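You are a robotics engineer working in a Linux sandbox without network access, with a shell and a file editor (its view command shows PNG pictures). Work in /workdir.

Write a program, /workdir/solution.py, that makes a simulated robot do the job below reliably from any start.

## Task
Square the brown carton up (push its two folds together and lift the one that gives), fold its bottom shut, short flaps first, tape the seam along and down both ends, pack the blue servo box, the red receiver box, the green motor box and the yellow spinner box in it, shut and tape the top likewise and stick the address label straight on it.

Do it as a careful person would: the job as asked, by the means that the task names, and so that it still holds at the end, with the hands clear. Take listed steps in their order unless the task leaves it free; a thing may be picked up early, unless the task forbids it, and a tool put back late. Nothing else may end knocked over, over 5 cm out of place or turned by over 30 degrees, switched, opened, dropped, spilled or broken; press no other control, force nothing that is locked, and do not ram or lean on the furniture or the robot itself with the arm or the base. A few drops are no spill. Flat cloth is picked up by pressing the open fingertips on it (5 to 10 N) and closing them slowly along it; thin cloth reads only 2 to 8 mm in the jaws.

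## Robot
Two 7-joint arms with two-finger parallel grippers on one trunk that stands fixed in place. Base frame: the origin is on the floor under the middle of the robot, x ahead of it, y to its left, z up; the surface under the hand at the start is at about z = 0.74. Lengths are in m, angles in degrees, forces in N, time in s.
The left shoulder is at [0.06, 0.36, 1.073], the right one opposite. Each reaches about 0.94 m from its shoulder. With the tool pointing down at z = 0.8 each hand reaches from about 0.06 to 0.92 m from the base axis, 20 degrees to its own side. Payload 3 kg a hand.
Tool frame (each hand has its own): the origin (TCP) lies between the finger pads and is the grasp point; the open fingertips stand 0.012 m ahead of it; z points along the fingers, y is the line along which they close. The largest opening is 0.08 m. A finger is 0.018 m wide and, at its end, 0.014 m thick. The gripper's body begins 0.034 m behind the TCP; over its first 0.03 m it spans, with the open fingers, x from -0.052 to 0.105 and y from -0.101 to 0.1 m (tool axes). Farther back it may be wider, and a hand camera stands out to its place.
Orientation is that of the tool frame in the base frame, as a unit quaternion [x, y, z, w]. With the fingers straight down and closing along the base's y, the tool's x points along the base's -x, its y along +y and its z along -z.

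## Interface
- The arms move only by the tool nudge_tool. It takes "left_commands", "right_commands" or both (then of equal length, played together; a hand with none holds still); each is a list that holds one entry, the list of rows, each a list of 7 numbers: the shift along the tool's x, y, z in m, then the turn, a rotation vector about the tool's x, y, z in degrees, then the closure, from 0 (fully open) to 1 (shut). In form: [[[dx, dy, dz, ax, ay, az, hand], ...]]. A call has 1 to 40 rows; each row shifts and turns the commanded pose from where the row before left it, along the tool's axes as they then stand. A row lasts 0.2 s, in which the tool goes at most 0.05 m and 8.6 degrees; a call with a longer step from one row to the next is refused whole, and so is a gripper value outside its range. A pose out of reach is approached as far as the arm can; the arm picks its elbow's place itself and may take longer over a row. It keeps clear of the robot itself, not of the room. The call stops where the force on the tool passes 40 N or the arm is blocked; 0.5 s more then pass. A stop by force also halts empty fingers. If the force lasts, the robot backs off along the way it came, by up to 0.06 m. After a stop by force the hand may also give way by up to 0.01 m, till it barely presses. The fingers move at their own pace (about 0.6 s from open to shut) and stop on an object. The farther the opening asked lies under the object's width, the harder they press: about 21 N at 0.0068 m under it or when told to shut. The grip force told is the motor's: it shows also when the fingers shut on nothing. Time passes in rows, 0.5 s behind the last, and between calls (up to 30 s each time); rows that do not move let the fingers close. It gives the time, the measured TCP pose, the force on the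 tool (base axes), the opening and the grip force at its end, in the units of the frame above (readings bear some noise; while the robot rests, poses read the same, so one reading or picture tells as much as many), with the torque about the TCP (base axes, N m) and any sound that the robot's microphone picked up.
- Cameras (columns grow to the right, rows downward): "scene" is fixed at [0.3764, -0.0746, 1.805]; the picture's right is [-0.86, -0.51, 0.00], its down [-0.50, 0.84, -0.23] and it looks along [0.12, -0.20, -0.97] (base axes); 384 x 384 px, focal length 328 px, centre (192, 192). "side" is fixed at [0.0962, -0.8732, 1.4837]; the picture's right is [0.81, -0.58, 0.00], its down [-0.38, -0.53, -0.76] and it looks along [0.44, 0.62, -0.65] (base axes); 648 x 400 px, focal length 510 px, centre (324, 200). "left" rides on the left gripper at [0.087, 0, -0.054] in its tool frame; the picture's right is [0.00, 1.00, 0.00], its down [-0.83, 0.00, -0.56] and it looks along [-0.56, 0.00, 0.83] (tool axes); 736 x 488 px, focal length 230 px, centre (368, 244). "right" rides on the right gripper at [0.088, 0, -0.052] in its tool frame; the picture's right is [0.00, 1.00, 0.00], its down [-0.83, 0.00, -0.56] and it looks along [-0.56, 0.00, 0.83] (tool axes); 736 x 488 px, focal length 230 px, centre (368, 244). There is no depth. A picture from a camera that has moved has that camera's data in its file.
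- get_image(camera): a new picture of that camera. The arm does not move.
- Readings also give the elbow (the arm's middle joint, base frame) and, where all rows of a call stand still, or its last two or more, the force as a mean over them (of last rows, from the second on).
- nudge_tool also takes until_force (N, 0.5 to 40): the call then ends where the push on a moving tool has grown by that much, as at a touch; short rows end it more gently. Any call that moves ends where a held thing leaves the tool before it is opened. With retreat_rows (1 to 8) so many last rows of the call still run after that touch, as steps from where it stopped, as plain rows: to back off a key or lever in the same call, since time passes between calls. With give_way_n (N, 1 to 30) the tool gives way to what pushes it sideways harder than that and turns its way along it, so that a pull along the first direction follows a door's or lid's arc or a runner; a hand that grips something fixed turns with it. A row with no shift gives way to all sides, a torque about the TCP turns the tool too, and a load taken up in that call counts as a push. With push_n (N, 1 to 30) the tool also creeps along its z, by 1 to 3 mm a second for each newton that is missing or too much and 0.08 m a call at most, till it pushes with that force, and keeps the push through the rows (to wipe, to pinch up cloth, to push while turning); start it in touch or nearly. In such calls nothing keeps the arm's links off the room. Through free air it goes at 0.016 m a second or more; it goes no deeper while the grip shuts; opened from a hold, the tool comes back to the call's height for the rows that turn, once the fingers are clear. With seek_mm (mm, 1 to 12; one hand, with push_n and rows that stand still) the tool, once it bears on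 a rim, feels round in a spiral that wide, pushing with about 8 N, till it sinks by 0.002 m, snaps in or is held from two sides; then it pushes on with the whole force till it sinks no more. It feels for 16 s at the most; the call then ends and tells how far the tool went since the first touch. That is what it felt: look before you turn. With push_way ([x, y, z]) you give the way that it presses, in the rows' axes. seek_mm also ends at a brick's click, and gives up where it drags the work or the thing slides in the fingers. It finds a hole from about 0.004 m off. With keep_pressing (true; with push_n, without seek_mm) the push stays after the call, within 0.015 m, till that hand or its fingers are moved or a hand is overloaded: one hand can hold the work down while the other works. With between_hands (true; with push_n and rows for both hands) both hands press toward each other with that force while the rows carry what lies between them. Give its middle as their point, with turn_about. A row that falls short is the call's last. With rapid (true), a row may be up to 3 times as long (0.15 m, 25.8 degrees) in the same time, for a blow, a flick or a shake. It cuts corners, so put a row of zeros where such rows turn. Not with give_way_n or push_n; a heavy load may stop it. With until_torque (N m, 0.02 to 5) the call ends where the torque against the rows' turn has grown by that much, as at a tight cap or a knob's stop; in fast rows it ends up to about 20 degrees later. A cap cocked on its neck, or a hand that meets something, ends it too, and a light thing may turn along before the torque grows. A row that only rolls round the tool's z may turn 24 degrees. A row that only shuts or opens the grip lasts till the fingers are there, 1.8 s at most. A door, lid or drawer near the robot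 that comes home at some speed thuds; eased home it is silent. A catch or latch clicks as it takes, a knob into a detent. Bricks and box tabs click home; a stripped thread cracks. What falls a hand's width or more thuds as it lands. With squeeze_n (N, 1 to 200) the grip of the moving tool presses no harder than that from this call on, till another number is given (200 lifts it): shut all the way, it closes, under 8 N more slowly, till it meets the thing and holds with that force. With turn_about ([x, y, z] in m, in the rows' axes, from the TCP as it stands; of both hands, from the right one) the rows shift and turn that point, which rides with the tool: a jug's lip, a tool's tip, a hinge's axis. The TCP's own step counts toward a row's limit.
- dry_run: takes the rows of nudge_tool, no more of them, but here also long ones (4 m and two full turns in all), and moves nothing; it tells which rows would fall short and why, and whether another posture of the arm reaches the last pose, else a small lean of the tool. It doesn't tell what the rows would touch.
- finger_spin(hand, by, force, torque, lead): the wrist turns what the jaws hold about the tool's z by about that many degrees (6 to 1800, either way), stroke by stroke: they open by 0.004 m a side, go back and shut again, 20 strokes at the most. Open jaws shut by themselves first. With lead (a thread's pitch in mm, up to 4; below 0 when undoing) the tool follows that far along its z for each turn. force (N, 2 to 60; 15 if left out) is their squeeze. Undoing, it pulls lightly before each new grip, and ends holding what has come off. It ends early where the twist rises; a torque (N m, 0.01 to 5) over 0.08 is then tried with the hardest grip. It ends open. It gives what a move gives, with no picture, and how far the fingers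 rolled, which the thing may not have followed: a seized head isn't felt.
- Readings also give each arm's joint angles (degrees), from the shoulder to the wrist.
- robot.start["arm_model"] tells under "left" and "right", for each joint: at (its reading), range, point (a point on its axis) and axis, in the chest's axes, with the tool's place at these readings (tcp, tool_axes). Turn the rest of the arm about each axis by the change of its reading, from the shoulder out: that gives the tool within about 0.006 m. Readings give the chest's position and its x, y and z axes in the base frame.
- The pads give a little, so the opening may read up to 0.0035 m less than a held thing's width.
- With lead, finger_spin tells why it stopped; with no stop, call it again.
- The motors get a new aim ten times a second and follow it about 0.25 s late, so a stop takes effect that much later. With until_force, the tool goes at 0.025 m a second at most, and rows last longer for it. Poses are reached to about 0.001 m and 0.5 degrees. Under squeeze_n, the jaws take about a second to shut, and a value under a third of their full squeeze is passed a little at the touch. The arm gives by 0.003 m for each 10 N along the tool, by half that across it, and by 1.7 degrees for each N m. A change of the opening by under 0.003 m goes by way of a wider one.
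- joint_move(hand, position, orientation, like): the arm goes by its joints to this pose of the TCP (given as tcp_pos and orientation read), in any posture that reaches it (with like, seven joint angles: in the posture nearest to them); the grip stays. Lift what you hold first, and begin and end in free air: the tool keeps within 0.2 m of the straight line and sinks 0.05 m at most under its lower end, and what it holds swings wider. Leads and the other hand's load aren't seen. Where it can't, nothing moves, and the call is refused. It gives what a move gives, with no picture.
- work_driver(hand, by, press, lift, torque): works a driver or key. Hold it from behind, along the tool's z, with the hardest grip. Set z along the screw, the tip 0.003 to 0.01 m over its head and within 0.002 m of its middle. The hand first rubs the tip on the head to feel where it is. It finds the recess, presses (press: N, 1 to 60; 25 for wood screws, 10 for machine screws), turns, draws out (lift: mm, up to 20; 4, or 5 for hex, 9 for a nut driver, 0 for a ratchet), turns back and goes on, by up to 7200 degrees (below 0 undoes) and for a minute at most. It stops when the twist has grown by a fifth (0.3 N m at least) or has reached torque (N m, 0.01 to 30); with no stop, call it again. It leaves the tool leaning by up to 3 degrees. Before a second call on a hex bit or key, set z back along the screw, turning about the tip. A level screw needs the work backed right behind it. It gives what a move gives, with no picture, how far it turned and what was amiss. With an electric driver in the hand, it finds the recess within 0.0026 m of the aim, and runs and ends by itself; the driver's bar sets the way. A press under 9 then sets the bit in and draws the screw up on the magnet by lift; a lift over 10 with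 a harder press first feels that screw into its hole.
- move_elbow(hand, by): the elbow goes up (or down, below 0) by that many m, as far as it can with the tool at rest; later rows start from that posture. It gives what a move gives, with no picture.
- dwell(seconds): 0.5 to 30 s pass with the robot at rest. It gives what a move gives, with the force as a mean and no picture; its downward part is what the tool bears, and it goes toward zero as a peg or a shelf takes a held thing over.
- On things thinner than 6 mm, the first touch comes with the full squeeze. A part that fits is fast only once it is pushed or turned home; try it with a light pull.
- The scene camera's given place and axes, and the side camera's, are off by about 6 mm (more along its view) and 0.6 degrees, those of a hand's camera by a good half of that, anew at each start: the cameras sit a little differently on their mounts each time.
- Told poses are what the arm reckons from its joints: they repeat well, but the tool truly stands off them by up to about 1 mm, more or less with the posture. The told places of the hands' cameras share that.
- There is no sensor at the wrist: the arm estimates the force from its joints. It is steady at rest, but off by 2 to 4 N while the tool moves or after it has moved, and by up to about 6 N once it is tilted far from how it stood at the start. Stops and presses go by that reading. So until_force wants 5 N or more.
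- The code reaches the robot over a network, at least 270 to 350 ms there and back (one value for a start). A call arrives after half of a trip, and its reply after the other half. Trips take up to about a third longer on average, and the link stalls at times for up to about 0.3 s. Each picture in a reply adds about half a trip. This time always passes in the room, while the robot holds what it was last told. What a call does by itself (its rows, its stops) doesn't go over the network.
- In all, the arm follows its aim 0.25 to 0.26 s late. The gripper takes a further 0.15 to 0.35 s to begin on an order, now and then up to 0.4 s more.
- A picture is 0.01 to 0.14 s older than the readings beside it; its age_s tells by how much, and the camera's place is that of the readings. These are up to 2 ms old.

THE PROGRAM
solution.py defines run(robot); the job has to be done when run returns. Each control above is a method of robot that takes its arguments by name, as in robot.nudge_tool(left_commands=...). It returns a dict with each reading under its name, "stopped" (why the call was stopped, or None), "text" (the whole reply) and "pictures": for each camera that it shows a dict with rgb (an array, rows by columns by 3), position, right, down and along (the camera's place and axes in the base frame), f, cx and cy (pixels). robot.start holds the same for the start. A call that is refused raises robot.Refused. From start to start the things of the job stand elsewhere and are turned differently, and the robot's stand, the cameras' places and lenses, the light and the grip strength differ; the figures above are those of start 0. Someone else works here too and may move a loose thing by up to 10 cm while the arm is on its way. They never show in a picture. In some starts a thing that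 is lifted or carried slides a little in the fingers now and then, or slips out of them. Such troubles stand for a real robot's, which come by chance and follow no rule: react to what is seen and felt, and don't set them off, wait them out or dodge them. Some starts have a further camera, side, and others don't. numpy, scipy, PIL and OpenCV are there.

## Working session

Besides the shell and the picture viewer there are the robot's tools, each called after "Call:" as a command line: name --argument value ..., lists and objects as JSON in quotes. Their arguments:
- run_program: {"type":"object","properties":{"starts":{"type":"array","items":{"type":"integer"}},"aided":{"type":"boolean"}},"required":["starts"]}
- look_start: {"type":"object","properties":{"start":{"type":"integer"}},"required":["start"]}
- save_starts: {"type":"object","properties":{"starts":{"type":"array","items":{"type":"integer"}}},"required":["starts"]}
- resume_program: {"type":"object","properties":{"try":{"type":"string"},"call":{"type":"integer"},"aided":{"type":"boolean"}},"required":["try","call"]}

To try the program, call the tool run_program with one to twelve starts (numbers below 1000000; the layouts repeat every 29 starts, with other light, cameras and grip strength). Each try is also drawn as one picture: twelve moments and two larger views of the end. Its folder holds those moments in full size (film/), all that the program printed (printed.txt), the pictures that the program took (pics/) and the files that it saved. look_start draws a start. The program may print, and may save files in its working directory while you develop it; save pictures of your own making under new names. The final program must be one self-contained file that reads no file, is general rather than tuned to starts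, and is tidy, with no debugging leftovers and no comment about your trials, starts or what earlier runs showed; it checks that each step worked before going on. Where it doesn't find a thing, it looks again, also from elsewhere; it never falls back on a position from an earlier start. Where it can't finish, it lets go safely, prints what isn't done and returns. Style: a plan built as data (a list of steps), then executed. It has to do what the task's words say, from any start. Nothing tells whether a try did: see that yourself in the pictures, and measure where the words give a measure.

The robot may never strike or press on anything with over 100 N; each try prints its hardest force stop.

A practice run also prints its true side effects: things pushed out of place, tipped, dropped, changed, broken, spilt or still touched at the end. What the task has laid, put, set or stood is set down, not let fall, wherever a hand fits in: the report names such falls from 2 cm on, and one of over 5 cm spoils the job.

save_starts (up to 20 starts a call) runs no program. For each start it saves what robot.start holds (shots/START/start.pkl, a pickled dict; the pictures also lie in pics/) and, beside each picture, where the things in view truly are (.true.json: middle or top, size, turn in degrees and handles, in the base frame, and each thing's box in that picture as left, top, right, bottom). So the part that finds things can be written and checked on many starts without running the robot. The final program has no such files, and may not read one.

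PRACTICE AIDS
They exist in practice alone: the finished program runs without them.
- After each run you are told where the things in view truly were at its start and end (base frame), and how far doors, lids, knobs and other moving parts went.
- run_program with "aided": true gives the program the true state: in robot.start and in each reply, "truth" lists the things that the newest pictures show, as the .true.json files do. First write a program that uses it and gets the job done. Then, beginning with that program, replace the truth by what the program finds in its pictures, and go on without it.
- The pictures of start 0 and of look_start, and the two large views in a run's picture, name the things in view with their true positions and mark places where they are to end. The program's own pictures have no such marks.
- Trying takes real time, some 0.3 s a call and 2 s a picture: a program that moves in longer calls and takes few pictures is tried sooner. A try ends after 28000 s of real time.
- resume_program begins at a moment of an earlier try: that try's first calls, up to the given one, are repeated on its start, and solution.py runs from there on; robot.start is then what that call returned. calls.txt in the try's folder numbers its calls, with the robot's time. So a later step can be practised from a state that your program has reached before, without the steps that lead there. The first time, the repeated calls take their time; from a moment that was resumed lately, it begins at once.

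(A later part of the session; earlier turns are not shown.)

Call:
run_program --starts '[12,25,3,22,17,27]' --aided true

```text
start 12: the program ran to its end; ended at 1705 s after 685 calls; force stops 1, the hardest at 40 N; side effects: none; picture: runs/058_start12/film.png
truly, at the start (base frame, m): brown carton middle [0.672, -0.368, 0.742], turned -114.0 degrees; blue servo box middle [0.575, -0.089, 0.754], turned 75.0 degrees; brown carton inside top [0.631, -0.35, 0.818], turned -114.0 degrees; red receiver box middle [0.502, -0.121, 0.752], turned 1.0 degrees; green motor box middle [0.592, -0.18, 0.76], turned -123.0 degrees; yellow spinner box middle [0.525, -0.272, 0.758], turned 75.0 degrees; address label middle [0.838, -0.205, 0.815], turned -62.0 degrees; grey sock middle [0.661, 0.03, 0.769], its own corners (two of the hem, then the upper outer ends) [[0.635, -0.005, 0.745], [0.69, 0.047, 0.749], [0.648, 0.066, 0.75], [0.693, 0.071, 0.75]], the middle of its top edge [0.659, -0.009, 0.775], 21% lying open; yellow polishing cloth middle [0.483, 0.051, 0.763], its own corners [[0.563, 0.075, 0.743], [0.542, 0.001, 0.75], [0.502, -0.004, 0.741], [0.457, 0.134, 0.742]], 22% lying open; grey sock middle [0.805, 0.026, 0.771], its own corners (two of the hem, then the upper outer ends) [[0.759, 0.046, 0.743], [0.795, 0.006, 0.754], [0.813, 0.034, 0.741], [0.83, 0.081, 0.742]], the middle of its top edge [0.813, 0.039, 0.83], 22% lying open; brown carton back bottom flap middle [0.53, -0.468, 0.751], turned to 0.0 degrees (shut 90.0, open 0.0); brown carton right bottom flap middle [0.521, -0.498, 0.744], turned to -0.0 degrees (shut 90.0, open 0.0); red terry cloth middle [0.727, 0.204, 0.76], its own corners [[0.717, 0.229, 0.743],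 [0.831, 0.228, 0.743], [0.84, 0.2, 0.743], [0.645, 0.27, 0.743]], 26% lying open; brown carton back wall middle [0.611, -0.505, 0.751], turned to 178.0 degrees (shut 90.0, open 0.0); brown carton left bottom flap middle [0.607, -0.306, 0.748], turned to 0.0 degrees (shut 90.0, open 0.0); brown carton right wall middle [0.599, -0.532, 0.744], turned to 2.0 degrees (shut 90.0, open 0.0)
truly, at the end (base frame, m): brown carton middle [0.534, -0.224, 0.792], turned -5.0 degrees; blue servo box middle [0.526, -0.265, 0.759], turned -95.0 degrees; brown carton inside top [0.527, -0.3, 0.748], turned -5.0 degrees; green motor box middle [0.514, -0.33, 0.789], turned -5.0 degrees; yellow spinner box middle [0.525, -0.274, 0.791], turned -5.0 degrees; address label middle [0.838, -0.205, 0.815], turned -62.0 degrees; brown carton back top flap middle [0.518, -0.338, 0.843], turned to 90.1 degrees (shut 90.0, open 0.0); brown carton back wall middle [0.514, -0.376, 0.792], turned to 87.7 degrees (shut 90.0, open 0.0); brown carton left top flap middle [0.455, -0.296, 0.839], turned to 89.9 degrees (shut 90.0, open 0.0); red tape gun middle [0.678, -0.724, 0.769], turned 15.0 degrees; brown carton right top flap middle [0.593, -0.304, 0.839], turned to 90.6 degrees (shut 90.0, open 0.0); brown carton front top flap middle [0.53, -0.262, 0.843], turned to 90.2 degrees (shut 90.0, open 0.0)
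truly, parts that move: brown carton back bottom flap turns from 90 (shut) to 0 (open) degrees: 0 at the start, 0 to 90.3 on the way, 90 at the end; brown carton right bottom flap turns from 90 (shut) to 0 (open) degrees: -0 at the start, -0 to 152.2 on the way, 89.7 at the end; brown carton back wall turns from 90 (shut) to 0 (open) degrees: 178 at the start, 45 to 178 on the way, 87.7 at the end; brown carton left bottom flap turns from 90 (shut) to 0 (open) degrees: 0 at the start, 0 to 150.4 on the way, 89.7 at the end; brown carton right wall turns from 90 (shut) to 0 (open) degrees: 2 at the start, 2 to 135 on the way, 92.3 at the end; brown carton back top flap turns from 90 (shut) to 0 (open) degrees: 0 at the start, -120.5 to 90.3 on the way, 90.1 at the end; brown carton right top flap turns from 90 (shut) to 0 (open) degrees: -0 at the start, -22.8 to 153.3 on the way, 90.6 at the end; brown carton front bottom flap turns from 90 (shut) to 0 (open) degrees: 0 at the start, -0.1 to 90.3 on the way, 90 at the end
While trying to bring the flat carton into reach: the flat carton didn't follow the fingers
While trying to square the carton up: the carton isn't square
While trying to square the carton up: stopped in row 7 (left hand): the force on the tool passed its limit at 40 N (the readings are from after the stop); the commanded pose is now the measured one
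While trying to pack the yellow spinner box: the yellow box doesn't stand where it was put
While trying to take the label: stopped in row 5 (right hand): the arm was blocked (forearm on something outside); the commanded pose is now the measured one
While trying to take the label: stopped in row 5 (right hand): the arm was blocked (forearm on something outside); the commanded pose is now the measured one
While trying to take the label: stopped in row 5 (right hand): the arm was blocked (forearm on something outside); the commanded pose is now the measured one
While trying to take the label: stopped in row 5 (right hand): the arm was blocked (forearm on something outside); the commanded pose is now the measured one
While trying to take the label: stopped in row 5 (right hand): the arm was blocked (forearm on something outside); the commanded pose is now the measured one
Not done: take the label; stick the label on; press it on; clear the hands

start 25: the program ran to its end; ended at 1320 s after 542 calls; force stops 0; side effects: none; picture: runs/058_start25/film.png
truly, at the start (base frame, m): brown carton middle [0.734, -0.263, 0.742], turned -77.0 degrees; blue servo box middle [0.561, -0.169, 0.754], turned -17.0 degrees; brown carton inside top [0.691, -0.274, 0.818], turned -77.0 degrees; red receiver box middle [0.734, -0.078, 0.752], turned 61.0 degrees; green motor box middle [0.646, -0.105, 0.76], turned 180.0 degrees; yellow spinner box middle [0.823, 0.005, 0.758], turned 123.0 degrees; address label middle [0.877, -0.129, 0.815], turned -72.0 degrees; brown carton back bottom flap middle [0.682, -0.43, 0.751], turned to 0.0 degrees (shut 90.0, open 0.0); yellow polishing cloth middle [0.483, 0.151, 0.763], its own corners [[0.562, 0.175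, 0.743], [0.542, 0.101, 0.75], [0.501, 0.096, 0.741], [0.457, 0.234, 0.742]], 22% lying open; brown carton front bottom flap middle [0.648, -0.284, 0.742], turned to 0.0 degrees (shut 90.0, open 0.0); brown carton left bottom flap middle [0.645, -0.253, 0.748], turned to 0.0 degrees (shut 90.0, open 0.0); brown carton back wall middle [0.769, -0.409, 0.751], turned to 178.0 degrees (shut 90.0, open 0.0); brown carton left wall middle [0.727, -0.234, 0.748], turned to 2.0 degrees (shut 90.0, open 0.0); grey sock middle [0.661, 0.13, 0.769], its own corners (two of the hem, then the upper outer ends) [[0.635, 0.095, 0.745], [0.69, 0.147, 0.749], [0.648, 0.166, 0.75], [0.693, 0.171, 0.75]], the middle of its top edge [0.659, 0.091, 0.775], 21% lying open; brown carton back top flap middle [0.855, -0.389, 0.751], turned to 0.0 degrees (shut 90.0, open 0.0); red tape gun middle [0.704, -0.701, 0.769], turned -2.0 degrees
truly, at the end (base frame, m): brown carton middle [0.589, -0.222, 0.792], turned -3.0 degrees; blue servo box middle [0.582, -0.269, 0.758], turned 177.0 degrees; brown carton inside top [0.584, -0.298, 0.748], turned -3.0 degrees; red receiver box middle [0.577, -0.336, 0.755], turned -4.0 degrees; green motor box middle [0.578, -0.332, 0.787], turned 176.0 degrees; yellow spinner box middle [0.581, -0.27, 0.79], turned 177.0 degrees; address label middle [0.879, -0.129, 0.815], turned -72.0 degrees; brown carton back top flap middle [0.575, -0.336, 0.843], turned to 89.9 degrees (shut 90.0, open 0.0); yellow polishing cloth middle [0.483, 0.151, 0.763], its own corners [[0.562, 0.175, 0.743], [0.542, 0.101, 0.75], [0.501, 0.096, 0.741], [0.457, 0.234, 0.742]], 22% lying open; brown carton back wall middle [0.573, -0.375, 0.792], turned to 87.6 degrees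 (shut 90.0, open 0.0); brown carton left top flap middle [0.512, -0.296, 0.839], turned to 90.0 degrees (shut 90.0, open 0.0); red tape gun middle [0.708, -0.703, 0.769], turned -1.0 degrees
truly, parts that move: brown carton back bottom flap turns from 90 (shut) to 0 (open) degrees: 0 at the start, 0 to 90.3 on the way, 90 at the end; brown carton front bottom flap turns from 90 (shut) to 0 (open) degrees: 0 at the start, -0.1 to 90.3 on the way, 90 at the end; brown carton left bottom flap turns from 90 (shut) to 0 (open) degrees: 0 at the start, 0 to 151.4 on the way, 89.7 at the end; brown carton back wall turns from 90 (shut) to 0 (open) degrees: 178 at the start, 45 to 178 on the way, 87.6 at the end; brown carton left wall turns from 90 (shut) to 0 (open) degrees: 2 at the start, 2 to 135 on the way, 92.4 at the end; brown carton back top flap turns from 90 (shut) to 0 (open) degrees: 0 at the start, -120.2 to 90.3 on the way, 89.9 at the end; brown carton right bottom flap turns from 90 (shut) to 0 (open) degrees: -0 at the start, -0 to 150.8 on the way, 89.7 at the end; brown carton right wall turns from 90 (shut) to 0 (open) degrees: 2 at the start, 2 to 135 on the way, 92.4 at the end
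While trying to take the label: stopped in row 1 (right hand): the arm was blocked (forearm on something outside); the commanded pose is now the measured one
While trying to take the label: stopped in row 6 (right hand): the arm was blocked (forearm on something outside); the commanded pose is now the measured one
While trying to take the label: stopped in row 6 (right hand): the arm was blocked (forearm on something outside); the commanded pose is now the measured one
While trying to take the label: stopped in row 6 (right hand): the arm was blocked (forearm on something outside); the commanded pose is now the measured one
While trying to take the label: stopped in row 5 (right hand): the arm was blocked (forearm on something outside); the commanded pose is now the measured one
Not done: take the label; stick the label on; press it on; clear the hands

start 3: the program ran to its end; ended at 1142 s after 491 calls; force stops 0; side effects: none; picture: runs/058_start3/film.png
truly, at the start (base frame, m): brown carton middle [0.533, -0.408, 0.742], turned -81.0 degrees; blue servo box middle [0.564, -0.119, 0.754], turned -90.0 degrees; brown carton inside top [0.488, -0.416, 0.818], turned -81.0 degrees; red receiver box middle [0.469, -0.09, 0.752], turned -98.0 degrees; green motor box middle [0.561, -0.216, 0.76], turned -92.0 degrees; yellow spinner box middle [0.681, -0.257, 0.758], turned 176.0 degrees; address label middle [0.764, -0.154, 0.815], turned -104.0 degrees; brown carton back bottom flap middle [0.469, -0.571, 0.751], turned to 0.0 degrees (shut 90.0, open 0.0); brown carton right bottom flap middle [0.477, -0.6, 0.744], turned to -0.0 degrees (shut 90.0, open 0.0); brown carton front bottom flap middle [0.445, -0.423, 0.742], turned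 to 0.0 degrees (shut 90.0, open 0.0); brown carton back wall middle [0.556, -0.556, 0.751], turned to 178.0 degrees (shut 90.0, open 0.0); brown carton left bottom flap middle [0.444, -0.392, 0.748], turned to 0.0 degrees (shut 90.0, open 0.0); brown carton right wall middle [0.561, -0.586, 0.744], turned to 2.0 degrees (shut 90.0, open 0.0); brown carton left wall middle [0.528, -0.379, 0.748], turned to 2.0 degrees (shut 90.0, open 0.0); yellow polishing cloth middle [0.383, 0.051, 0.763], its own corners [[0.463, 0.075, 0.743], [0.442, 0.001, 0.75], [0.402, -0.004, 0.741], [0.357, 0.134, 0.742]], 22% lying open; brown carton back top flap middle [0.644, -0.542, 0.751], turned to 0.0 degrees (shut 90.0, open 0.0)
truly, at the end (base frame, m): brown carton middle [0.517, -0.249, 0.792], turned 0.0 degrees; blue servo box middle [0.512, -0.291, 0.757], turned -180.0 degrees; brown carton inside top [0.517, -0.326, 0.748], turned 0.0 degrees; red receiver box middle [0.512, -0.358, 0.757], turned -92.0 degrees; green motor box middle [0.517, -0.358, 0.789], turned -2.0 degrees; yellow spinner box middle [0.514, -0.297, 0.789], turned 180.0 degrees; address label middle [0.764, -0.154, 0.815], turned -104.0 degrees; brown carton back top flap middle [0.511, -0.377, 0.871], turned to 42.2 degrees (shut 90.0, open 0.0); brown carton back wall middle [0.511, -0.403, 0.792], turned to 87.6 degrees (shut 90.0, open 0.0); brown carton left top flap middle [0.445, -0.328, 0.84], turned to 89.4 degrees (shut 90.0, open 0.0); brown carton right top flap middle [0.583, -0.324, 0.84], turned to 88.9 degrees (shut 90.0, open 0.0); brown carton front top flap middle [0.517, -0.274, 0.872], turned to 41.2 degrees (shut 90.0, open 0.0); brown carton left wall middle [0.407, -0.326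, 0.792], turned to 92.4 degrees (shut 90.0, open 0.0); brown carton back bottom flap middle [0.511, -0.365, 0.742], turned to 90.0 degrees (shut 90.0, open 0.0)
truly, parts that move: brown carton back bottom flap turns from 90 (shut) to 0 (open) degrees: 0 at the start, 0 to 90.3 on the way, 90 at the end; brown carton right bottom flap turns from 90 (shut) to 0 (open) degrees: -0 at the start, -0 to 151.7 on the way, 89.7 at the end; brown carton front bottom flap turns from 90 (shut) to 0 (open) degrees: 0 at the start, -0.3 to 90.3 on the way, 90 at the end; brown carton back wall turns from 90 (shut) to 0 (open) degrees: 178 at the start, 45 to 178 on the way, 87.6 at the end; brown carton left bottom flap turns from 90 (shut) to 0 (open) degrees: 0 at the start, 0 to 149.9 on the way, 89.7 at the end; brown carton right wall turns from 90 (shut) to 0 (open) degrees: 2 at the start, 2 to 135 on the way, 92.4 at the end; brown carton left wall turns from 90 (shut) to 0 (open) degrees: 2 at the start, 2 to 135 on the way, 92.4 at the end; brown carton back top flap turns from 90 (shut) to 0 (open) degrees: 0 at the start, -119.6 to 90.3 on the way, 42.2 at the end
While trying to tape the top: stopped in row 1 (right hand): the held thing left the tool; the commanded pose is now the measured one
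While trying to find the things again: the tape gun isn't found
While trying to find the things again: the tape gun isn't found
While trying to find the things again: the tape gun isn't found
While trying to find the things again: the tape gun isn't found
Not done: tape the top; take the label; stick the label on; press it on; clear the hands

start 22: the program ran to its end; ended at 1690 s after 718 calls; force stops 1, the hardest at 49 N; side effects: none; picture: runs/058_start22/film.png
truly, at the start (base frame, m): brown carton middle [0.464, -0.247, 0.742], turned -83.0 degrees; blue servo box middle [0.544, -0.061, 0.754], turned 167.0 degrees; brown carton inside top [0.42, -0.252, 0.818], turned -83.0 degrees; red receiver box middle [0.429, 0.011, 0.752], turned 91.0 degrees; green motor box middle [0.685, 0.008, 0.76], turned -169.0 degrees; yellow spinner box middle [0.798, 0.001, 0.758], turned -84.0 degrees; address label middle [0.737, -0.141, 0.815], turned -86.0 degrees; grey sock middle [0.561, 0.13, 0.769], its own corners (two of the hem, then the upper outer ends) [[0.535, 0.095, 0.745], [0.59, 0.147, 0.749], [0.548, 0.166, 0.75], [0.593, 0.171, 0.75]], the middle of its top edge [0.559, 0.091, 0.775], 21% lying open; grey sock middle [0.705, 0.126, 0.771], its own corners (two of the hem, then the upper outer ends) [[0.659, 0.146, 0.743], [0.695, 0.106, 0.754], [0.713, 0.134, 0.741], [0.73, 0.181, 0.742]], the middle of its top edge [0.713, 0.139, 0.83], 22% lying open; brown carton back wall middle [0.482, -0.396, 0.751], turned to 178.0 degrees (shut 90.0, open 0.0); red terry cloth middle [0.627, 0.304, 0.76], its own corners [[0.617, 0.329, 0.743], [0.731, 0.328, 0.743], [0.74, 0.3, 0.743], [0.544, 0.37, 0.743]], 26% lying open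; brown carton back top flap middle [0.57, -0.385, 0.751], turned to 0.0 degrees (shut 90.0, open 0.0); brown carton right wall middle [0.485, -0.426, 0.744], turned to 2.0 degrees (shut 90.0, open 0.0); yellow polishing cloth middle [0.383, 0.151, 0.763], its own corners [[0.462, 0.175, 0.743], [0.442, 0.101, 0.75], [0.401, 0.096, 0.741], [0.357, 0.234, 0.742]], 22% lying open; brown carton back bottom flap middle [0.394, -0.406, 0.751], turned to 0.0 degrees (shut 90.0, open 0.0); brown carton right bottom flap middle [0.401, -0.436, 0.744], turned to -0.0 degrees (shut 90.0, open 0.0)
truly, at the end (base frame, m): brown carton middle [0.479, -0.216, 0.792], turned 19.0 degrees; blue servo box middle [0.489, -0.261, 0.757], turned 19.0 degrees; brown carton inside top [0.504, -0.288, 0.748], turned 19.0 degrees; red receiver box middle [0.509, -0.32, 0.757], turned 108.0 degrees; green motor box middle [0.513, -0.321, 0.789], turned -162.0 degrees; yellow spinner box middle [0.489, -0.261, 0.789], turned 20.0 degrees; address label middle [0.737, -0.141, 0.815], turned -86.0 degrees; red tape gun middle [0.529, -0.683, 0.789], turned 131.0 degrees; yellow polishing cloth middle [0.383, 0.151, 0.763], its own corners [[0.462, 0.175, 0.743], [0.442, 0.101, 0.75], [0.401, 0.096, 0.741], [0.357, 0.234, 0.742]], 22% lying open; brown carton back top flap middle [0.511, -0.327, 0.843], turned to 90.1 degrees (shut 90.0, open 0.0); brown carton left top flap middle [0.437, -0.314, 0.839], turned to 90.3 degrees (shut 90.0, open 0.0); brown carton back wall middle [0.524, -0.363, 0.792], turned to 87.6 degrees (shut 90.0, open 0.0); brown carton left wall middle [0.401, -0.325, 0.792], turned to 92.4 degrees (shut 90.0, open 0.0); red terry cloth middle [0.627, 0.304, 0.76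], its own corners [[0.617, 0.329, 0.743], [0.731, 0.328, 0.743], [0.74, 0.3, 0.743], [0.544, 0.37, 0.743]], 26% lying open; grey sock middle [0.561, 0.13, 0.769], its own corners (two of the hem, then the upper outer ends) [[0.535, 0.095, 0.745], [0.59, 0.147, 0.749], [0.548, 0.166, 0.75], [0.593, 0.171, 0.75]], the middle of its top edge [0.559, 0.091, 0.775], 21% lying open
truly, parts that move: brown carton back wall turns from 90 (shut) to 0 (open) degrees: 178 at the start, 45 to 178 on the way, 87.6 at the end; brown carton back top flap turns from 90 (shut) to 0 (open) degrees: 0 at the start, -120.5 to 90.3 on the way, 90.1 at the end; brown carton right wall turns from 90 (shut) to 0 (open) degrees: 2 at the start, 2 to 135 on the way, 92.4 at the end; brown carton back bottom flap turns from 90 (shut) to 0 (open) degrees: 0 at the start, 0 to 90.3 on the way, 90 at the end; brown carton right bottom flap turns from 90 (shut) to 0 (open) degrees: -0 at the start, -0 to 150.6 on the way, 89.7 at the end; brown carton right top flap turns from 90 (shut) to 0 (open) degrees: -0 at the start, -22.1 to 150 on the way, 90 at the end; brown carton left top flap turns from 90 (shut) to 0 (open) degrees: 0 at the start, -77.6 to 153 on the way, 90.3 at the end; brown carton front top flap turns from 90 (shut) to 0 (open) degrees: 0 at the start, -122.9 to 90.3 on the way, 90.3 at the end
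While trying to bring the flat carton into reach: the flat carton didn't follow the fingers
While trying to square the carton up: the carton isn't square
While trying to tape the bottom: stopped in row 7 (right hand): the held thing left the tool; the commanded pose is now the measured one
While trying to tape the bottom: the tape doesn't cover the seam and both ends
While trying to tape the top: stopped in row 20 (right hand): the held thing left the tool; the commanded pose is now the measured one
While trying to tape the top: stopped in row 21 (right hand): the force on the tool passed its limit at 49 N (the readings are from after the stop); the commanded pose is now the measured one
While trying to find the things again: the tape gun isn't found
While trying to find the things again: the tape gun isn't found
While trying to find the things again: the tape gun isn't found
Not done: tape the top; take the label; stick the label on; press it on; clear the hands

start 17: the program ran to its end; ended at 1236 s after 493 calls; force stops 0; side effects: parcel label is still touched; picture: runs/058_start17/film.png
truly, at the start (base frame, m): brown carton middle [0.506, -0.364, 0.742], turned -63.0 degrees; blue servo box middle [0.44, -0.16, 0.754], turned 12.0 degrees; brown carton inside top [0.466, -0.384, 0.818], turned -63.0 degrees; red receiver box middle [0.433, -0.068, 0.752], turned -67.0 degrees; green motor box middle [0.617, -0.142, 0.76], turned 84.0 degrees; yellow spinner box middle [0.53, -0.077, 0.758], turned 177.0 degrees; address label middle [0.748, -0.167, 0.815], turned -78.0 degrees; grey sock middle [0.561, 0.08, 0.769], its own corners (two of the hem, then the upper outer ends) [[0.535, 0.045, 0.745], [0.59, 0.097, 0.749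], [0.548, 0.116, 0.75], [0.593, 0.121, 0.75]], the middle of its top edge [0.559, 0.041, 0.775], 21% lying open; brown carton left bottom flap middle [0.416, -0.375, 0.748], turned to 0.0 degrees (shut 90.0, open 0.0); brown carton front bottom flap middle [0.426, -0.404, 0.742], turned to 0.0 degrees (shut 90.0, open 0.0); grey sock middle [0.705, 0.076, 0.771], its own corners (two of the hem, then the upper outer ends) [[0.659, 0.096, 0.743], [0.695, 0.056, 0.754], [0.713, 0.084, 0.741], [0.73, 0.131, 0.742]], the middle of its top edge [0.713, 0.089, 0.83], 22% lying open; brown carton left wall middle [0.492, -0.337, 0.748], turned to 2.0 degrees (shut 90.0, open 0.0); brown carton back bottom flap middle [0.494, -0.538, 0.751], turned to 0.0 degrees (shut 90.0, open 0.0); label feeder middle [0.774, -0.161, 0.777], turned -78.0 degrees; brown carton left top flap middle [0.568, -0.299, 0.748], turned to 0.0 degrees (shut 90.0, open 0.0); brown carton back wall middle [0.573, -0.498, 0.751], turned to 178.0 degrees (shut 90.0, open 0.0)
truly, at the end (base frame, m): brown carton middle [0.561, -0.242, 0.792], turned 2.0 degrees; blue servo box middle [0.557, -0.282, 0.758], turned -178.0 degrees; brown carton inside top [0.563, -0.319, 0.748], turned 2.0 degrees; red receiver box middle [0.561, -0.35, 0.759], turned -88.0 degrees; green motor box middle [0.563, -0.352, 0.791], turned 3.0 degrees; yellow spinner box middle [0.559, -0.286, 0.79], turned 2.0 degrees; address label middle [0.581, -0.286, 0.929], turned -88.0 degrees; brown carton front top flap middle [0.562, -0.28, 0.843], turned to 90.3 degrees (shut 90.0, open 0.0); brown carton left top flap middle [0.491, -0.323, 0.839], turned to 90.0 degrees (shut 90.0, open 0.0); brown carton back top flap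 middle [0.558, -0.358, 0.843], turned to 90.1 degrees (shut 90.0, open 0.0); brown carton right top flap middle [0.629, -0.315, 0.839], turned to 90.0 degrees (shut 90.0, open 0.0); brown carton left wall middle [0.453, -0.323, 0.792], turned to 92.4 degrees (shut 90.0, open 0.0); brown carton back wall middle [0.559, -0.396, 0.792], turned to 87.6 degrees (shut 90.0, open 0.0); brown carton right wall middle [0.667, -0.316, 0.792], turned to 92.4 degrees (shut 90.0, open 0.0); brown carton front bottom flap middle [0.562, -0.28, 0.742], turned to 90.0 degrees (shut 90.0, open 0.0); brown carton left bottom flap middle [0.491, -0.323, 0.745], turned to 89.7 degrees (shut 90.0, open 0.0)
truly, parts that move: brown carton left bottom flap turns from 90 (shut) to 0 (open) degrees: 0 at the start, 0 to 150.7 on the way, 89.7 at the end; brown carton front bottom flap turns from 90 (shut) to 0 (open) degrees: 0 at the start, 0 to 90.3 on the way, 90 at the end; brown carton left wall turns from 90 (shut) to 0 (open) degrees: 2 at the start, 2 to 135 on the way, 92.4 at the end; brown carton back bottom flap turns from 90 (shut) to 0 (open) degrees: 0 at the start, 0 to 90.3 on the way, 90 at the end; brown carton left top flap turns from 90 (shut) to 0 (open) degrees: 0 at the start, -78.3 to 150.9 on the way, 90 at the end; brown carton back wall turns from 90 (shut) to 0 (open) degrees: 178 at the start, 45 to 178 on the way, 87.6 at the end; brown carton back top flap turns from 90 (shut) to 0 (open) degrees: 0 at the start, -120.9 to 90.3 on the way, 90.1 at the end; brown carton front top flap turns from 90 (shut) to 0 (open) degrees: 0 at the start, -124.1 to 90.3 on the way, 90.3 at the end
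While trying to stick the label on: left hand out of reach, approached as far as the arm can: row 12 (row 12: the arm is stretched; short by 0.018 m and 0.0 degrees)
While trying to stick the label on: left hand out of reach, approached as far as the arm can: row 12 (row 12: the arm is stretched; short by 0.008 m and 0.0 degrees)
While trying to stick the label on: left hand out of reach, approached as far as the arm can: row 12 (row 12: the arm is stretched; short by 0.007 m and 0.0 degrees)
While trying to stick the label on: left hand out of reach, approached as far as the arm can: row 12 (row 12: the arm is stretched; short by 0.009 m and 0.0 degrees)
While trying to stick the label on: left hand out of reach, approached as far as the arm can: row 12 (row 12: the arm is stretched; short by 0.008 m and 0.0 degrees)
Not done: stick the label on; press it on; clear the hands

start 27: the program ran to its end; ended at 1534 s after 626 calls; force stops 0; side effects: none; picture: runs/058_start27/film.png
truly, at the start (base frame, m): brown carton middle [0.507, -0.287, 0.742], turned -83.0 degrees; blue servo box middle [0.55, -0.107, 0.754], turned 169.0 degrees; brown carton inside top [0.463, -0.292, 0.818], turned -83.0 degrees; red receiver box middle [0.779, 0.005, 0.752], turned 6.0 degrees; green motor box middle [0.655, -0.074, 0.76], turned -168.0 degrees; yellow spinner box middle [0.458, -0.037, 0.758], turned -170.0 degrees; address label middle [0.774, -0.12, 0.815], turned -97.0 degrees; brown carton left bottom flap middle [0.419, -0.266, 0.748], turned to 0.0 degrees (shut 90.0, open 0.0); brown carton front bottom flap middle [0.419, -0.297, 0.742], turned to 0.0 degrees (shut 90.0, open 0.0); brown carton left wall middle [0.504, -0.257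, 0.748], turned to 2.0 degrees (shut 90.0, open 0.0); brown carton back bottom flap middle [0.436, -0.446, 0.751], turned to 0.0 degrees (shut 90.0, open 0.0); grey sock middle [0.561, 0.13, 0.769], its own corners (two of the hem, then the upper outer ends) [[0.535, 0.095, 0.745], [0.59, 0.147, 0.749], [0.548, 0.166, 0.75], [0.593, 0.171, 0.75]], the middle of its top edge [0.559, 0.091, 0.775], 21% lying open; brown carton back wall middle [0.524, -0.435, 0.751], turned to 178.0 degrees (shut 90.0, open 0.0); brown carton right bottom flap middle [0.443, -0.475, 0.744], turned to -0.0 degrees (shut 90.0, open 0.0); brown carton left top flap middle [0.588, -0.247, 0.748], turned to 0.0 degrees (shut 90.0, open 0.0); yellow polishing cloth middle [0.383, 0.151, 0.763], its own corners [[0.462, 0.175, 0.743], [0.442, 0.101, 0.75], [0.401, 0.096, 0.741], [0.357, 0.234, 0.742]], 22% lying open
truly, at the end (base frame, m): brown carton middle [0.519, -0.229, 0.866], turned -175.0 degrees; blue servo box middle [0.618, 0.015, 0.754], turned -180.0 degrees; brown carton inside top [0.526, -0.305, 0.911], turned -175.0 degrees; red receiver box middle [0.735, 0.001, 0.752], turned 0.0 degrees; green motor box middle [0.655, -0.074, 0.76], turned -168.0 degrees; yellow spinner box middle [0.458, -0.037, 0.758], turned -170.0 degrees; address label middle [0.774, -0.12, 0.815], turned -97.0 degrees; brown carton back bottom flap middle [0.536, -0.343, 0.917], turned to 90.1 degrees (shut 90.0, open 0.0); brown carton back wall middle [0.54, -0.381, 0.866], turned to 87.7 degrees (shut 90.0, open 0.0); brown carton right bottom flap middle [0.461, -0.31, 0.913], turned to 90.0 degrees (shut 90.0, open 0.0); brown carton right wall middle [0.423, -0.315, 0.866], turned to 92.3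 degrees (shut 90.0, open 0.0); red tape gun middle [0.62, -0.619, 0.769], turned -6.0 degrees; yellow polishing cloth middle [0.383, 0.151, 0.763], its own corners [[0.462, 0.175, 0.743], [0.442, 0.101, 0.75], [0.401, 0.096, 0.741], [0.357, 0.234, 0.742]], 22% lying open; brown carton left bottom flap middle [0.598, -0.3, 0.913], turned to 90.0 degrees (shut 90.0, open 0.0); brown carton front bottom flap middle [0.522, -0.267, 0.917], turned to 90.3 degrees (shut 90.0, open 0.0); brown carton back top flap middle [0.54, -0.38, 0.778], turned to 1.3 degrees (shut 90.0, open 0.0)
truly, parts that move: brown carton left bottom flap turns from 90 (shut) to 0 (open) degrees: 0 at the start, 0 to 149.9 on the way, 90 at the end; brown carton front bottom flap turns from 90 (shut) to 0 (open) degrees: 0 at the start, 0 to 90.3 on the way, 90.3 at the end; brown carton left wall turns from 90 (shut) to 0 (open) degrees: 2 at the start, 2 to 135 on the way, 92.3 at the end; brown carton back bottom flap turns from 90 (shut) to 0 (open) degrees: 0 at the start, 0 to 90.3 on the way, 90.1 at the end; brown carton back wall turns from 90 (shut) to 0 (open) degrees: 178 at the start, 45 to 178 on the way, 87.7 at the end; brown carton right bottom flap turns from 90 (shut) to 0 (open) degrees: -0 at the start, -0 to 152.5 on the way, 90 at the end; brown carton left top flap turns from 90 (shut) to 0 (open) degrees: 0 at the start, 0 to 0 on the way, -0 at the end; brown carton right wall turns from 90 (shut) to 0 (open) degrees: 2 at the start, 2 to 135 on the way, 92.3 at the end
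While trying to square the carton up: the carton isn't square
While trying to tape the bottom: the tape doesn't cover the seam and both ends
While trying to tape the bottom: the tape doesn't cover the seam and both ends
While trying to tape the bottom: the tape doesn't cover the seam and both ends
While trying to tape the bottom: the tape doesn't cover the seam and both ends
While trying to tape the bottom: the tape doesn't cover the seam and both ends
Not done: tape the bottom; turn the carton over; spread the top's long flaps; spread the top's short flaps; pack the blue servo box; pack the red receiver box; pack the green motor box; pack the yellow spinner box; fold the top's short flaps; fold the top's long flaps; tape the top; take the label; stick the label on; press it on; clear the hands
```

```bash
cd /workdir; for s in 12 25 3 22 17 27; do echo "--- $s"; grep -E "^====|TROUBLE|TAPE|BAD" runs/058_start$s/log.txt | cut -c1-150 | awk '/^====/{printf "%s@%s ", $2, $(NF-2); next} {print ""; print}'; echo; done; cat /tmp/w/l; cat /tmp/w/tp.py
```

```text
--- 12
0@0 1@12 2@64 
   TROUBLE Trouble("the flat carton didn't follow the fingers")
99@76 1@98 2@98 3@101 
   TROUBLE Trouble("the carton isn't square")
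99@120 1@146 2@146 3@149 
   TROUBLE Trouble('stopped in row 7 (left hand): the force on the tool passed its limit at 40 N (the readings are from after the stop); the commanded
99@154 1@182 2@182 3@185 4@201 5@213 6@222 7@232 8@241 
   TAPE [1. 1. 1.]
9@310 10@324 11@333 12@349 13@365 14@381 15@397 
   TROUBLE Trouble("the yellow box doesn't stand where it was put")
99@413 15@439 16@439 17@459 18@469 
   TAPE [1. 1. 1.]
19@538 
   TROUBLE Trouble('stopped in row 5 (right hand): the arm was blocked (forearm on something outside); the commanded pose is now the measured one')
99@558 19@580 
   TROUBLE Trouble('stopped in row 5 (right hand): the arm was blocked (forearm on something outside); the commanded pose is now the measured one')
99@588 19@610 
   TROUBLE Trouble('stopped in row 5 (right hand): the arm was blocked (forearm on something outside); the commanded pose is now the measured one')
99@618 19@640 
   TROUBLE Trouble('stopped in row 5 (right hand): the arm was blocked (forearm on something outside); the commanded pose is now the measured one')
99@648 19@670 
   TROUBLE Trouble('stopped in row 5 (right hand): the arm was blocked (forearm on something outside); the commanded pose is now the measured one')
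99@678 
--- 25
0@0 1@12 2@38 3@50 4@67 5@79 6@88 7@98 8@107 
   TAPE [1. 1. 1.]
9@176 10@190 11@199 12@215 13@231 14@247 15@263 16@280 17@300 18@310 
   TAPE [1. 1. 1.]
19@379 
   TROUBLE Trouble('stopped in row 1 (right hand): the arm was blocked (forearm on something outside); the commanded pose is now the measured one')
99@389 19@412 
   TROUBLE Trouble('stopped in row 6 (right hand): the arm was blocked (forearm on something outside); the commanded pose is now the measured one')
99@432 19@454 
   TROUBLE Trouble('stopped in row 6 (right hand): the arm was blocked (forearm on something outside); the commanded pose is now the measured one')
99@463 19@485 
   TROUBLE Trouble('stopped in row 6 (right hand): the arm was blocked (forearm on something outside); the commanded pose is now the measured one')
99@505 19@527 
   TROUBLE Trouble('stopped in row 5 (right hand): the arm was blocked (forearm on something outside); the commanded pose is now the measured one')
99@535 
--- 3
0@0 1@12 2@64 3@76 4@93 5@105 6@114 7@124 8@133 
   TAPE [1. 1. 1.]
9@213 10@227 11@236 12@252 13@268 14@284 15@300 16@316 17@336 18@346 
   TROUBLE Trouble('stopped in row 1 (right hand): the held thing left the tool; the commanded pose is now the measured one')
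99@379 
   TROUBLE Trouble("the tape gun isn't found")
99@406 
   TROUBLE Trouble("the tape gun isn't found")
99@432 
   TROUBLE Trouble("the tape gun isn't found")
99@458 
   TROUBLE Trouble("the tape gun isn't found")
99@484 
--- 22
0@0 1@12 2@25 
   TROUBLE Trouble("the flat carton didn't follow the fingers")
99@37 1@59 2@59 3@71 
   TROUBLE Trouble("the carton isn't square")
99@90 1@112 2@112 3@115 4@131 5@143 6@152 7@162 8@171 
   TROUBLE Trouble('stopped in row 7 (right hand): the held thing left the tool; the commanded pose is now the measured one')
99@191 8@214 
   TAPE [1.  0.5 1. ]

   TROUBLE Trouble("the tape doesn't cover the seam and both ends")
99@283 8@305 
   TAPE [1.  0.5 1. ]

   TAPE [1. 1. 1.]
9@390 10@404 11@413 12@429 13@445 14@461 15@477 16@494 17@514 18@524 
   TROUBLE Trouble('stopped in row 20 (right hand): the held thing left the tool; the commanded pose is now the measured one')
99@593 18@621 
   TROUBLE Trouble('stopped in row 21 (right hand): the force on the tool passed its limit at 49 N (the readings are from after the stop); the command
99@632 
   TROUBLE Trouble("the tape gun isn't found")
99@659 
   TROUBLE Trouble("the tape gun isn't found")
99@685 
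   TROUBLE Trouble("the tape gun isn't found")
99@711 
--- 17
0@0 1@12 2@51 3@63 4@80 5@92 6@101 7@111 
   SEE 561,-312 y-2.6 a86,87,59,53 sk-2 q0.56 err 0.5,-0.9 y-2.6 true 90,89,52,52 BAD
8@120 
   TAPE [1. 1. 1.]
9@200 10@214 11@223 12@239 13@255 14@271 15@287 16@303 17@323 18@333 
   TAPE [1. 1. 1.]
19@402 
   SEE 560,-320 y-0.4 a86,87,87,88 sk-2 q0.58 err -0.1,-1.4 y-2.4 true 90,90,90,90 BAD
20@427 
   TROUBLE OutOfReach('left hand out of reach, approached as far as the arm can: row 12 (row 12: the arm is stretched; short by 0.018 m and 0.0 degree
99@433 20@441 
   TROUBLE OutOfReach('left hand out of reach, approached as far as the arm can: row 12 (row 12: the arm is stretched; short by 0.008 m and 0.0 degree
99@447 20@455 
   TROUBLE OutOfReach('left hand out of reach, approached as far as the arm can: row 12 (row 12: the arm is stretched; short by 0.007 m and 0.0 degree
99@461 20@469 
   TROUBLE OutOfReach('left hand out of reach, approached as far as the arm can: row 12 (row 12: the arm is stretched; short by 0.009 m and 0.0 degree
99@475 20@483 
   TROUBLE OutOfReach('left hand out of reach, approached as far as the arm can: row 12 (row 12: the arm is stretched; short by 0.008 m and 0.0 degree
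99@489 
--- 27
0@0 1@12 2@38 3@50 
   TROUBLE Trouble("the carton isn't square")
99@69 1@95 2@95 3@98 4@114 5@126 6@135 7@145 8@154 
   TAPE [1.  0.4 1. ]

   TROUBLE Trouble("the tape doesn't cover the seam and both ends")
99@223 8@249 
   TAPE [1.  0.5 1. ]

   SEE 527,-303 y6.5 a83,88,91,91 sk4 q0.58 err -4.5,0.7 y-0.5 true 90,90,90,90 BAD

   TAPE [1.  0.3 1. ]

   TROUBLE Trouble("the tape doesn't cover the seam and both ends")
99@322 8@348 
   TAPE [1.  0.3 1. ]

   SEE 527,-304 y5.9 a83,87,91,91 sk4 q0.57 err -4.2,0.4 y-1.1 true 90,90,90,90 BAD

   TAPE [1.  0.3 1. ]

   TROUBLE Trouble("the tape doesn't cover the seam and both ends")
99@421 8@447 
   TAPE [1.  0.4 1. ]

   TAPE [1.  0.4 1. ]

   TROUBLE Trouble("the tape doesn't cover the seam and both ends")
99@520 8@546 
   TAPE [1.  0.3 1. ]

   TAPE [1.  0.3 1. ]

   TROUBLE Trouble("the tape doesn't cover the seam and both ends")
99@619 
#!/bin/bash
# l RUN:START FROMCALL TOCALL
r=${1/:/_start}; d=/workdir/runs/$r; [ -d $d ] || d=$(ls -d /workdir/runs/$r* | head -1)
awk -v a="$2" -v b="$3" '/^\[/{n=substr($1,2)+0} n>=a && n<=b' $d/log.txt | { [ -n "$Q" ] && cat || sed -E 's/ q-?[0-9]+(,-?[0-9]+){6}//g'; } | sed -E 's/ nudge / /; s/; the commanded pose is now the measured one//' | { [ -n "$T" ] && cat || sed -E 's/(add|blu|gre|red|yel)\[[^]]*\] //g'; } | cut -c1-${W:-170}
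import re,sys,glob
for d in sorted(sum((glob.glob(f'/workdir/runs/{a}*') for a in sys.argv[1:]),[])):
    out=[];cur=None;sl=''
    for l in open(d+'/log.txt'):
        if 'SLIDE red' in l: sl=l.split()[2]
        m=re.match(r'\[(\d+)\] nudge tape:(\d+) .*?\|R (\S+) F(\S+) w(\S+)',l)
        if m:
            n,line,p,F,w=m.groups()
            if float(w)<5: cur=None; continue
            if cur is None: cur=[f'{d.split("start")[1]} c{n}']; out.append(cur); F0=[float(x) for x in F.split(',')]
            F=[float(x)-y for x,y in zip(F.split(','),F0)]
            if len(cur)==2: F0=[a+b for a,b in zip(F,F0)]; F=[0,0,0]
            cur.append(f"{F[0]:.0f},{F[2]:.0f}"+'r'*l.count('rip')+'S'*l.count('snap')+(f' w{w}' if float(w)>22.3 else '')+('!' if 'STOP' in l else ''))
        if 'TAPE' in l and cur is not None: cur.append(l.strip()[5:]); cur=None
    for o in out: print(o[0],' | '.join(o[3:]))
```

```bash
cd /workdir; W=210 /tmp/w/l 058:27 154 223
```

```text
[155] shut_long_flaps:1627 t399 |L 596,-222,1057 F-2,-1,0 w0.0 |R 605,-375,1057 F0,-1,-3 w0.0
   FIT card 533,-299 3.1 q0.58 d -3,4 -0.4
[158] shut_long_flaps:1629 t404 |L 598,-260,933 F-2,3,8 w0.0 |R 603,-338,933 F-1,-3,4 w0.0 ## C[533,-226,866 y-175 t90] Bb=90 Bt=1 Fb=90 Lb=90 
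[159] tape:1782 t405 |L 598,-260,940 F-3,3,3 w0.0 ## Fb=80 Ft=0 
[160] tape:1784 t408 |L 472,-302,942 F0,0,2 w23.8 ## C[515,-230,866 y-173 t90] Bt=0 Bw=88 Fb=84 Lw=92 Rw=92 
[161] tape:1785 t410 |L 473,-302,933 F-2,2,10 w24.2 ## Fb=90 
[162] tape:1786 t411 |R 602,-336,959 F-0,-0,-4 w0.0 ## C[515,-231,866 y-173 t90] 
[163] tape:1788 t416 |R 450,-620,1100 F-0,1,-1 w0.0
[164] joint tape:1788 t417 |L 473,-303,933 F-1,1,10 w24.2 |R 450,-620,1100 F-1,1,0 w0.0
[165] grip_gun:1727 t421 |R 518,-626,938 F-1,-0,-0 w56.1
   FIT gun 703,-675 -4.6 q0.80 d 1,-0 0.1
[167] home_in:1412 t423 |R 519,-626,838 F0,-0,-2 w56.1
   FIT gun 703,-675 -4.7 q0.72 d 0,-0 -0.1
[169] home_in:1412 t427 |R 519,-627,777 F-1,-0,-0 w56.1
[170] grip_gun:1729 t429 |R 518,-627,777 F0,0,-1 w22.0 ## gun[566,-614,769 y-4 t0] 
   SLIDE red 0.6,2.4 -0.1 q0.95
[172] take_gun:1750 t431 |R 519,-627,807 F0,-0,-5 w22.0 ## gun[566,-614,798 y-5 t0] 
[173] take_gun:1751 t434 |R 518,-626,1027 F1,1,-4 w22.0 ## gun[566,-613,1018 y-5 t0] 
[174] tape:1790 t441 |R 742,-298,1207 F2,-2,-10 w22.0 ## gun[751,-289,1159 y-176 t90] 
[175] get_i tape:1791 ## gun[750,-288,1159 y-177 t90] 
   SLIDE red -0.1,1.0 0.5 q0.95
[176] tape:1791 t445 |R 761,-296,1026 F3,-2,-8 w22.0 ## gun[760,-287,977 y-175 t89] 
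   SLIDE red 0.3,0.8 0.2 q0.94
[178] tape:1791 t448 |R 746,-298,1042 F7,-2,-11 w22.0 <heard: rip> ## gun[745,-289,993 y-176 t90] 
   SLIDE red -0.1,0.6 0.3 q0.94
[180] tape:1791 t451 |R 745,-298,1076 F8,-2,-9 w22.0 <heard: rip> ## C[515,-232,866 y-173 t90] gun[744,-289,1028 y-176 t90] 
   SLIDE red 0.5,0.7 0.2 q0.94
[182] tape:1791 t458 |R 684,-300,1114 F2,-2,-5 w22.0 ## Ft=1 gun[697,-291,1067 y-172 t90] 
   SLIDE red -0.8,1.0 0.3 q0.94
[184] tape:1791 t461 |R 672,-301,1115 F4,-2,2 w22.0 <heard: rip> ## gun[685,-292,1069 y-173 t90] 
   SLIDE red -0.7,0.9 0.3 q0.94
[186] tape:1791 t464 |R 639,-304,1118 F2,-1,-1 w22.0 <heard: rip> ## C[515,-231,866 y-173 t90] gun[656,-294,1073 y-5 t90] 
   SLIDE red -1.3,1.0 0.5 q0.95
[188] tape:1791 t466 |R 591,-307,1120 F4,-2,2 w22.0 <heard: rip> ## gun[612,-297,1076 y1 t90] 
[189] tape:1792 t469 |L 468,-222,998 F-1,-2,-0 w24.0 ## gun[612,-297,1076 y2 t90] 
[190] tape:1794 t472 |L 531,-235,943 F-3,-0,1 w0.0 ## gun[611,-297,1076 y1 t90] 
[191] tape:1795 t473 |L 531,-235,933 F-4,1,9 w0.0 ## C[515,-232,866 y-173 t90] Ft=0 gun[611,-297,1076 y0 t90] 
   SLIDE red 0.4,0.6 -0.1 q0.95
[193] tape:1796 t476 |R 544,-309,1120 F4,-2,-1 w22.0 <heard: rip> ## gun[567,-299,1077 y6 t90] 
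[194] get_i tape:1796 ## gun[567,-299,1077 y7 t90] 
   SLIDE red -0.0,-0.2 -0.2 q1.00
[195] tape:1796 t479 |R 491,-312,1120 F2,-2,-0 w22.0 <heard: rip> ## gun[515,-301,1079 y6 t90] 
   SLIDE red -0.1,0.4 0.1 q0.96
[197] tape:1796 t483 |R 368,-321,1110 F2,-3,-2 w22.0 <heard: rip, rip, rip> ## gun[405,-309,1078 y4 t90] 
   SLIDE red -0.3,0.7 0.2 q0.95
[199] tape:1796 t489 |R 299,-326,1065 F-2,-3,-8 w22.2 <heard: rip> ## C[520,-230,866 y-173 t90] Ft=1 gun[343,-314,1045 y4 t90] 
[200] tape:1796 t494 |R 257,-328,1008 F2,-1,-10 w28.2 ## C[520,-231,866 y-173 t90] Ft=0 gun[310,-316,990 y5 t90] 
   SLIDE red -0.0,-0.3 0.5 q0.04
[202] tape:1796 t496 |R 260,-328,996 F3,-2,-9 w28.2 ## gun[313,-316,977 y5 t90] 
   SLIDE red -0.0,-0.5 0.2 q0.03
[204] tape:1796 t499 |R 262,-328,968 F2,-0,-8 w28.2 ## gun[316,-316,949 y5 t90] 
   SLIDE red 0.4,1.1 -0.2 q0.02
[206] tape:1796 t506 |R 289,-326,1037 F3,-2,-10 w24.2 ## gun[330,-314,995 y6 t91] 
   SLIDE red -1.1,0.7 2.7 q0.59
[208] tape:1796 t509 |R 299,-325,1145 F1,-2,-10 w23.1 ## gun[338,-316,1099 y0 t88] 
[209] tape:1797 t512 |L 523,-86,1082 F-2,-0,-1 w0.0 ## C[519,-229,866 y-173 t90] Ft=1 gun[338,-316,1099 y-1 t88] 
[210] return_gun:1758 t515 |R 299,-325,1150 F1,-1,-9 w23.1 ## gun[338,-316,1104 y-1 t88] 
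[211] return_gun:1759 t518 |R 421,-550,1151 F1,-1,-10 w23.1 <heard: snap> ## gun[460,-541,1105 y0 t88] 
[212] return_gun:1760 t523 |R 520,-627,1029 F1,-0,-4 w22.0 ## gun[577,-614,1012 y-5 t9] 
[213] return_gun:1761 t525 |R 521,-628,809 F1,-1,-4 w22.0 ## Bt=1 gun[578,-615,792 y-5 t9] 
[214] return_gun:1762 t527 |R 522,-628,780 F-2,-1,-1 w22.0 ## gun[580,-616,771 y-5 t1] 
[215] return_gun:1764 t529 |R 521,-628,778 F1,0,-0 w55.9 ## gun[580,-617,769 y-5 t0] 
[216] return_gun:1766 t532 |R 520,-627,928 F-1,0,-1 w55.9
[217] see_carton:1386 t537 |L 491,-191,1054 F-2,-0,0 w79.6 |R 580,-413,1054 F-1,-1,0 w79.9
   SEE 531,-307 y7.4 a86,86,89,90 sk0 q0.55 err -0.8,-1.6 y0.4 true 90,90,90,90
[220] is_taped:1804 t543 |L 410,-305,1012 F-3,0,-0 w79.6 |R 450,-620,1101 F2,0,-0 w79.9
[222] is_taped:1804 t551 |L 351,350,1100 F-2,-3,-1 w79.6 |R 653,-307,1011 F0,2,-2 w79.9
   TAPE [1.  0.4 1. ]
   TROUBLE Trouble("the tape doesn't cover the seam and both ends")
   peak 13 
==== 99 find the things again after call 223 cpu 34
```

```bash
cd /workdir; W=200 /tmp/w/l 058:27 145 156;  W=200 /tmp/w/l 058:27 249 300 | grep -v SLIDE
```

```text
[146] shut_long_flaps:1627 t370 |L 526,-180,1062 F-4,-1,3 w0.0 |R 544,-424,1061 F-0,-0,-4 w0.0
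   FIT card 533,-302 4.8 q0.64 d -3,-0 0.9
[149] shut_long_flaps:1629 t377 |L 533,-265,934 F-1,-3,8 w0.0 |R 538,-339,933 F-1,-1,4 w0.0 ## C[532,-225,866 y-175 t90] Bb=90 Bt=0 Fb=89 Lb=90 
[150] dwell fold_long_flaps:1634 t384 |L 533,-266,934 F-1,-4,8 w0.0 |R 538,-339,933 F-2,-1,4 w0.0 ## Fb=90 
[151] fold_long_flaps:1636 t388 |L 531,-240,1035 F-2,1,0 w0.0 |R 539,-363,1035 F1,-1,-2 w0.0 ## C[533,-225,866 y-175 t90] Bb=52 Fb=52 Lb=89 
[152] see_carton:1386 t392 |L 491,-191,1106 F-1,-1,-1 w79.4 |R 580,-413,1107 F0,0,-1 w79.6
   SEE 536,-303 y3.5 a83,86,54,54 sk-3 q0.67 err -0.9,-0.8 y-1.5 true 90,89,52,52
   peak 9 
==== 8 tape the bottom after call 154 cpu 31
[155] shut_long_flaps:1627 t399 |L 596,-222,1057 F-2,-1,0 w0.0 |R 605,-375,1057 F0,-1,-3 w0.0
   FIT card 533,-299 3.1 q0.58 d -3,4 -0.4
[250] is_taped:1804 t620 |L 410,-301,1012 F-2,-0,-1 w79.6 |R 450,-620,1099 F1,-1,-0 w79.9
[252] is_taped:1804 t628 |L 351,351,1100 F-1,-2,-0 w79.6 |R 652,-308,1011 F1,0,-2 w79.9
   TAPE [1.  0.5 1. ]
[254] shut_long_flaps:1627 t636 |L 589,-222,1057 F-3,1,-0 w0.0 |R 604,-373,1057 F0,-1,-4 w0.0
   FIT card 529,-302 6.4 q0.61 d -3,2 0.3
[257] shut_long_flaps:1629 t642 |L 594,-260,933 F-4,2,6 w0.0 |R 601,-336,933 F-4,-1,5 w0.0 ## C[519,-230,866 y-173 t90] Bt=2 Ft=0 
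[258] tape:1782 t643 |L 594,-260,938 F-2,1,-1 w0.0 ## C[519,-230,867 y-173 t90] 
[259] tape:1784 t646 |L 470,-307,940 F-2,-0,-1 w24.0 ## C[519,-230,866 y-173 t90] 
[260] tape:1785 t648 |L 471,-307,933 F-3,0,9 w24.0 ## C[519,-230,866 y-172 t90] 
[261] tape:1786 t649 |R 600,-334,959 F0,-0,-4 w0.0
[262] tape:1788 t654 |R 450,-620,1100 F0,1,0 w0.0
[263] joint tape:1788 t656 |L 471,-308,933 F-3,-0,9 w24.0 |R 450,-620,1100 F1,1,-0 w0.0
[264] grip_gun:1727 t659 |R 532,-629,938 F1,-0,-1 w56.3
   FIT gun 716,-678 -4.7 q0.78 d 0,-0 0.2
[266] home_in:1412 t661 |R 533,-630,838 F-0,1,-1 w56.3
   FIT gun 716,-678 -4.8 q0.76 d 0,-0 -0.1
[268] home_in:1412 t665 |R 533,-630,777 F-1,-0,1 w56.3
[269] grip_gun:1729 t667 |R 532,-629,778 F0,-1,0 w22.0
[271] take_gun:1750 t670 |R 533,-630,808 F0,0,-4 w22.0 ## gun[580,-617,799 y-5 t0] 
[272] take_gun:1751 t672 |R 533,-630,1027 F1,0,-6 w22.0 ## gun[580,-617,1019 y-5 t0] 
[273] tape:1790 t679 |R 739,-291,1207 F2,-3,-11 w22.0 ## gun[747,-280,1159 y-175 t90] 
[275] tape:1791 t683 |R 758,-288,1025 F1,-1,-9 w22.0 ## gun[756,-279,977 y-173 t90] 
[277] tape:1791 t686 |R 742,-290,1042 F6,-2,-11 w22.7 <heard: rip> ## C[519,-231,866 y-173 t90] gun[743,-281,993 y-173 t90] 
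[279] tape:1791 t689 |R 742,-289,1077 F6,-2,-10 w22.7 <heard: rip> ## gun[743,-279,1028 y-175 t90] 
[281] tape:1791 t697 |R 681,-294,1115 F2,-2,-4 w22.0 <heard: rip> ## gun[692,-284,1066 y-175 t90] 
[283] tape:1791 t699 |R 668,-296,1116 F4,-1,-0 w22.0 ## gun[682,-286,1068 y-175 t90] 
[285] tape:1791 t702 |R 636,-300,1119 F2,-1,-0 w22.0 <heard: rip> ## gun[652,-289,1072 y16 t90] 
[287] tape:1791 t705 |R 589,-304,1121 F2,-3,0 w22.0 <heard: rip> ## gun[609,-293,1076 y5 t90] 
[288] tape:1792 t707 |L 462,-228,997 F-2,-2,0 w24.0 ## gun[608,-293,1076 y5 t90] 
[289] tape:1794 t710 |L 526,-237,943 F-2,0,1 w0.0
[290] tape:1795 t712 |L 526,-238,933 F-3,1,10 w0.0 ## gun[608,-293,1076 y4 t90] 
[292] tape:1796 t714 |R 542,-309,1121 F3,-0,1 w22.0 <heard: rip> ## gun[564,-297,1077 y9 t90] 
[294] tape:1796 t717 |R 489,-315,1121 F4,-3,-3 w22.0 <heard: rip, rip> ## gun[513,-303,1079 y10 t91] 
[296] tape:1796 t722 |R 366,-328,1111 F2,-2,-4 w22.0 <heard: rip, rip> ## gun[402,-314,1079 y8 t91] 
[298] tape:1796 t728 |R 297,-336,1067 F-2,-4,-11 w22.0 <heard: rip> ## gun[341,-321,1048 y6 t90] 
[299] tape:1796 t733 |R 255,-340,1011 F1,-2,-10 w28.2 ## C[520,-231,866 y-173 t90] gun[304,-323,995 y12 t93] 
[300] get_i tape:1796 ## gun[304,-322,995 y12 t93] 
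```

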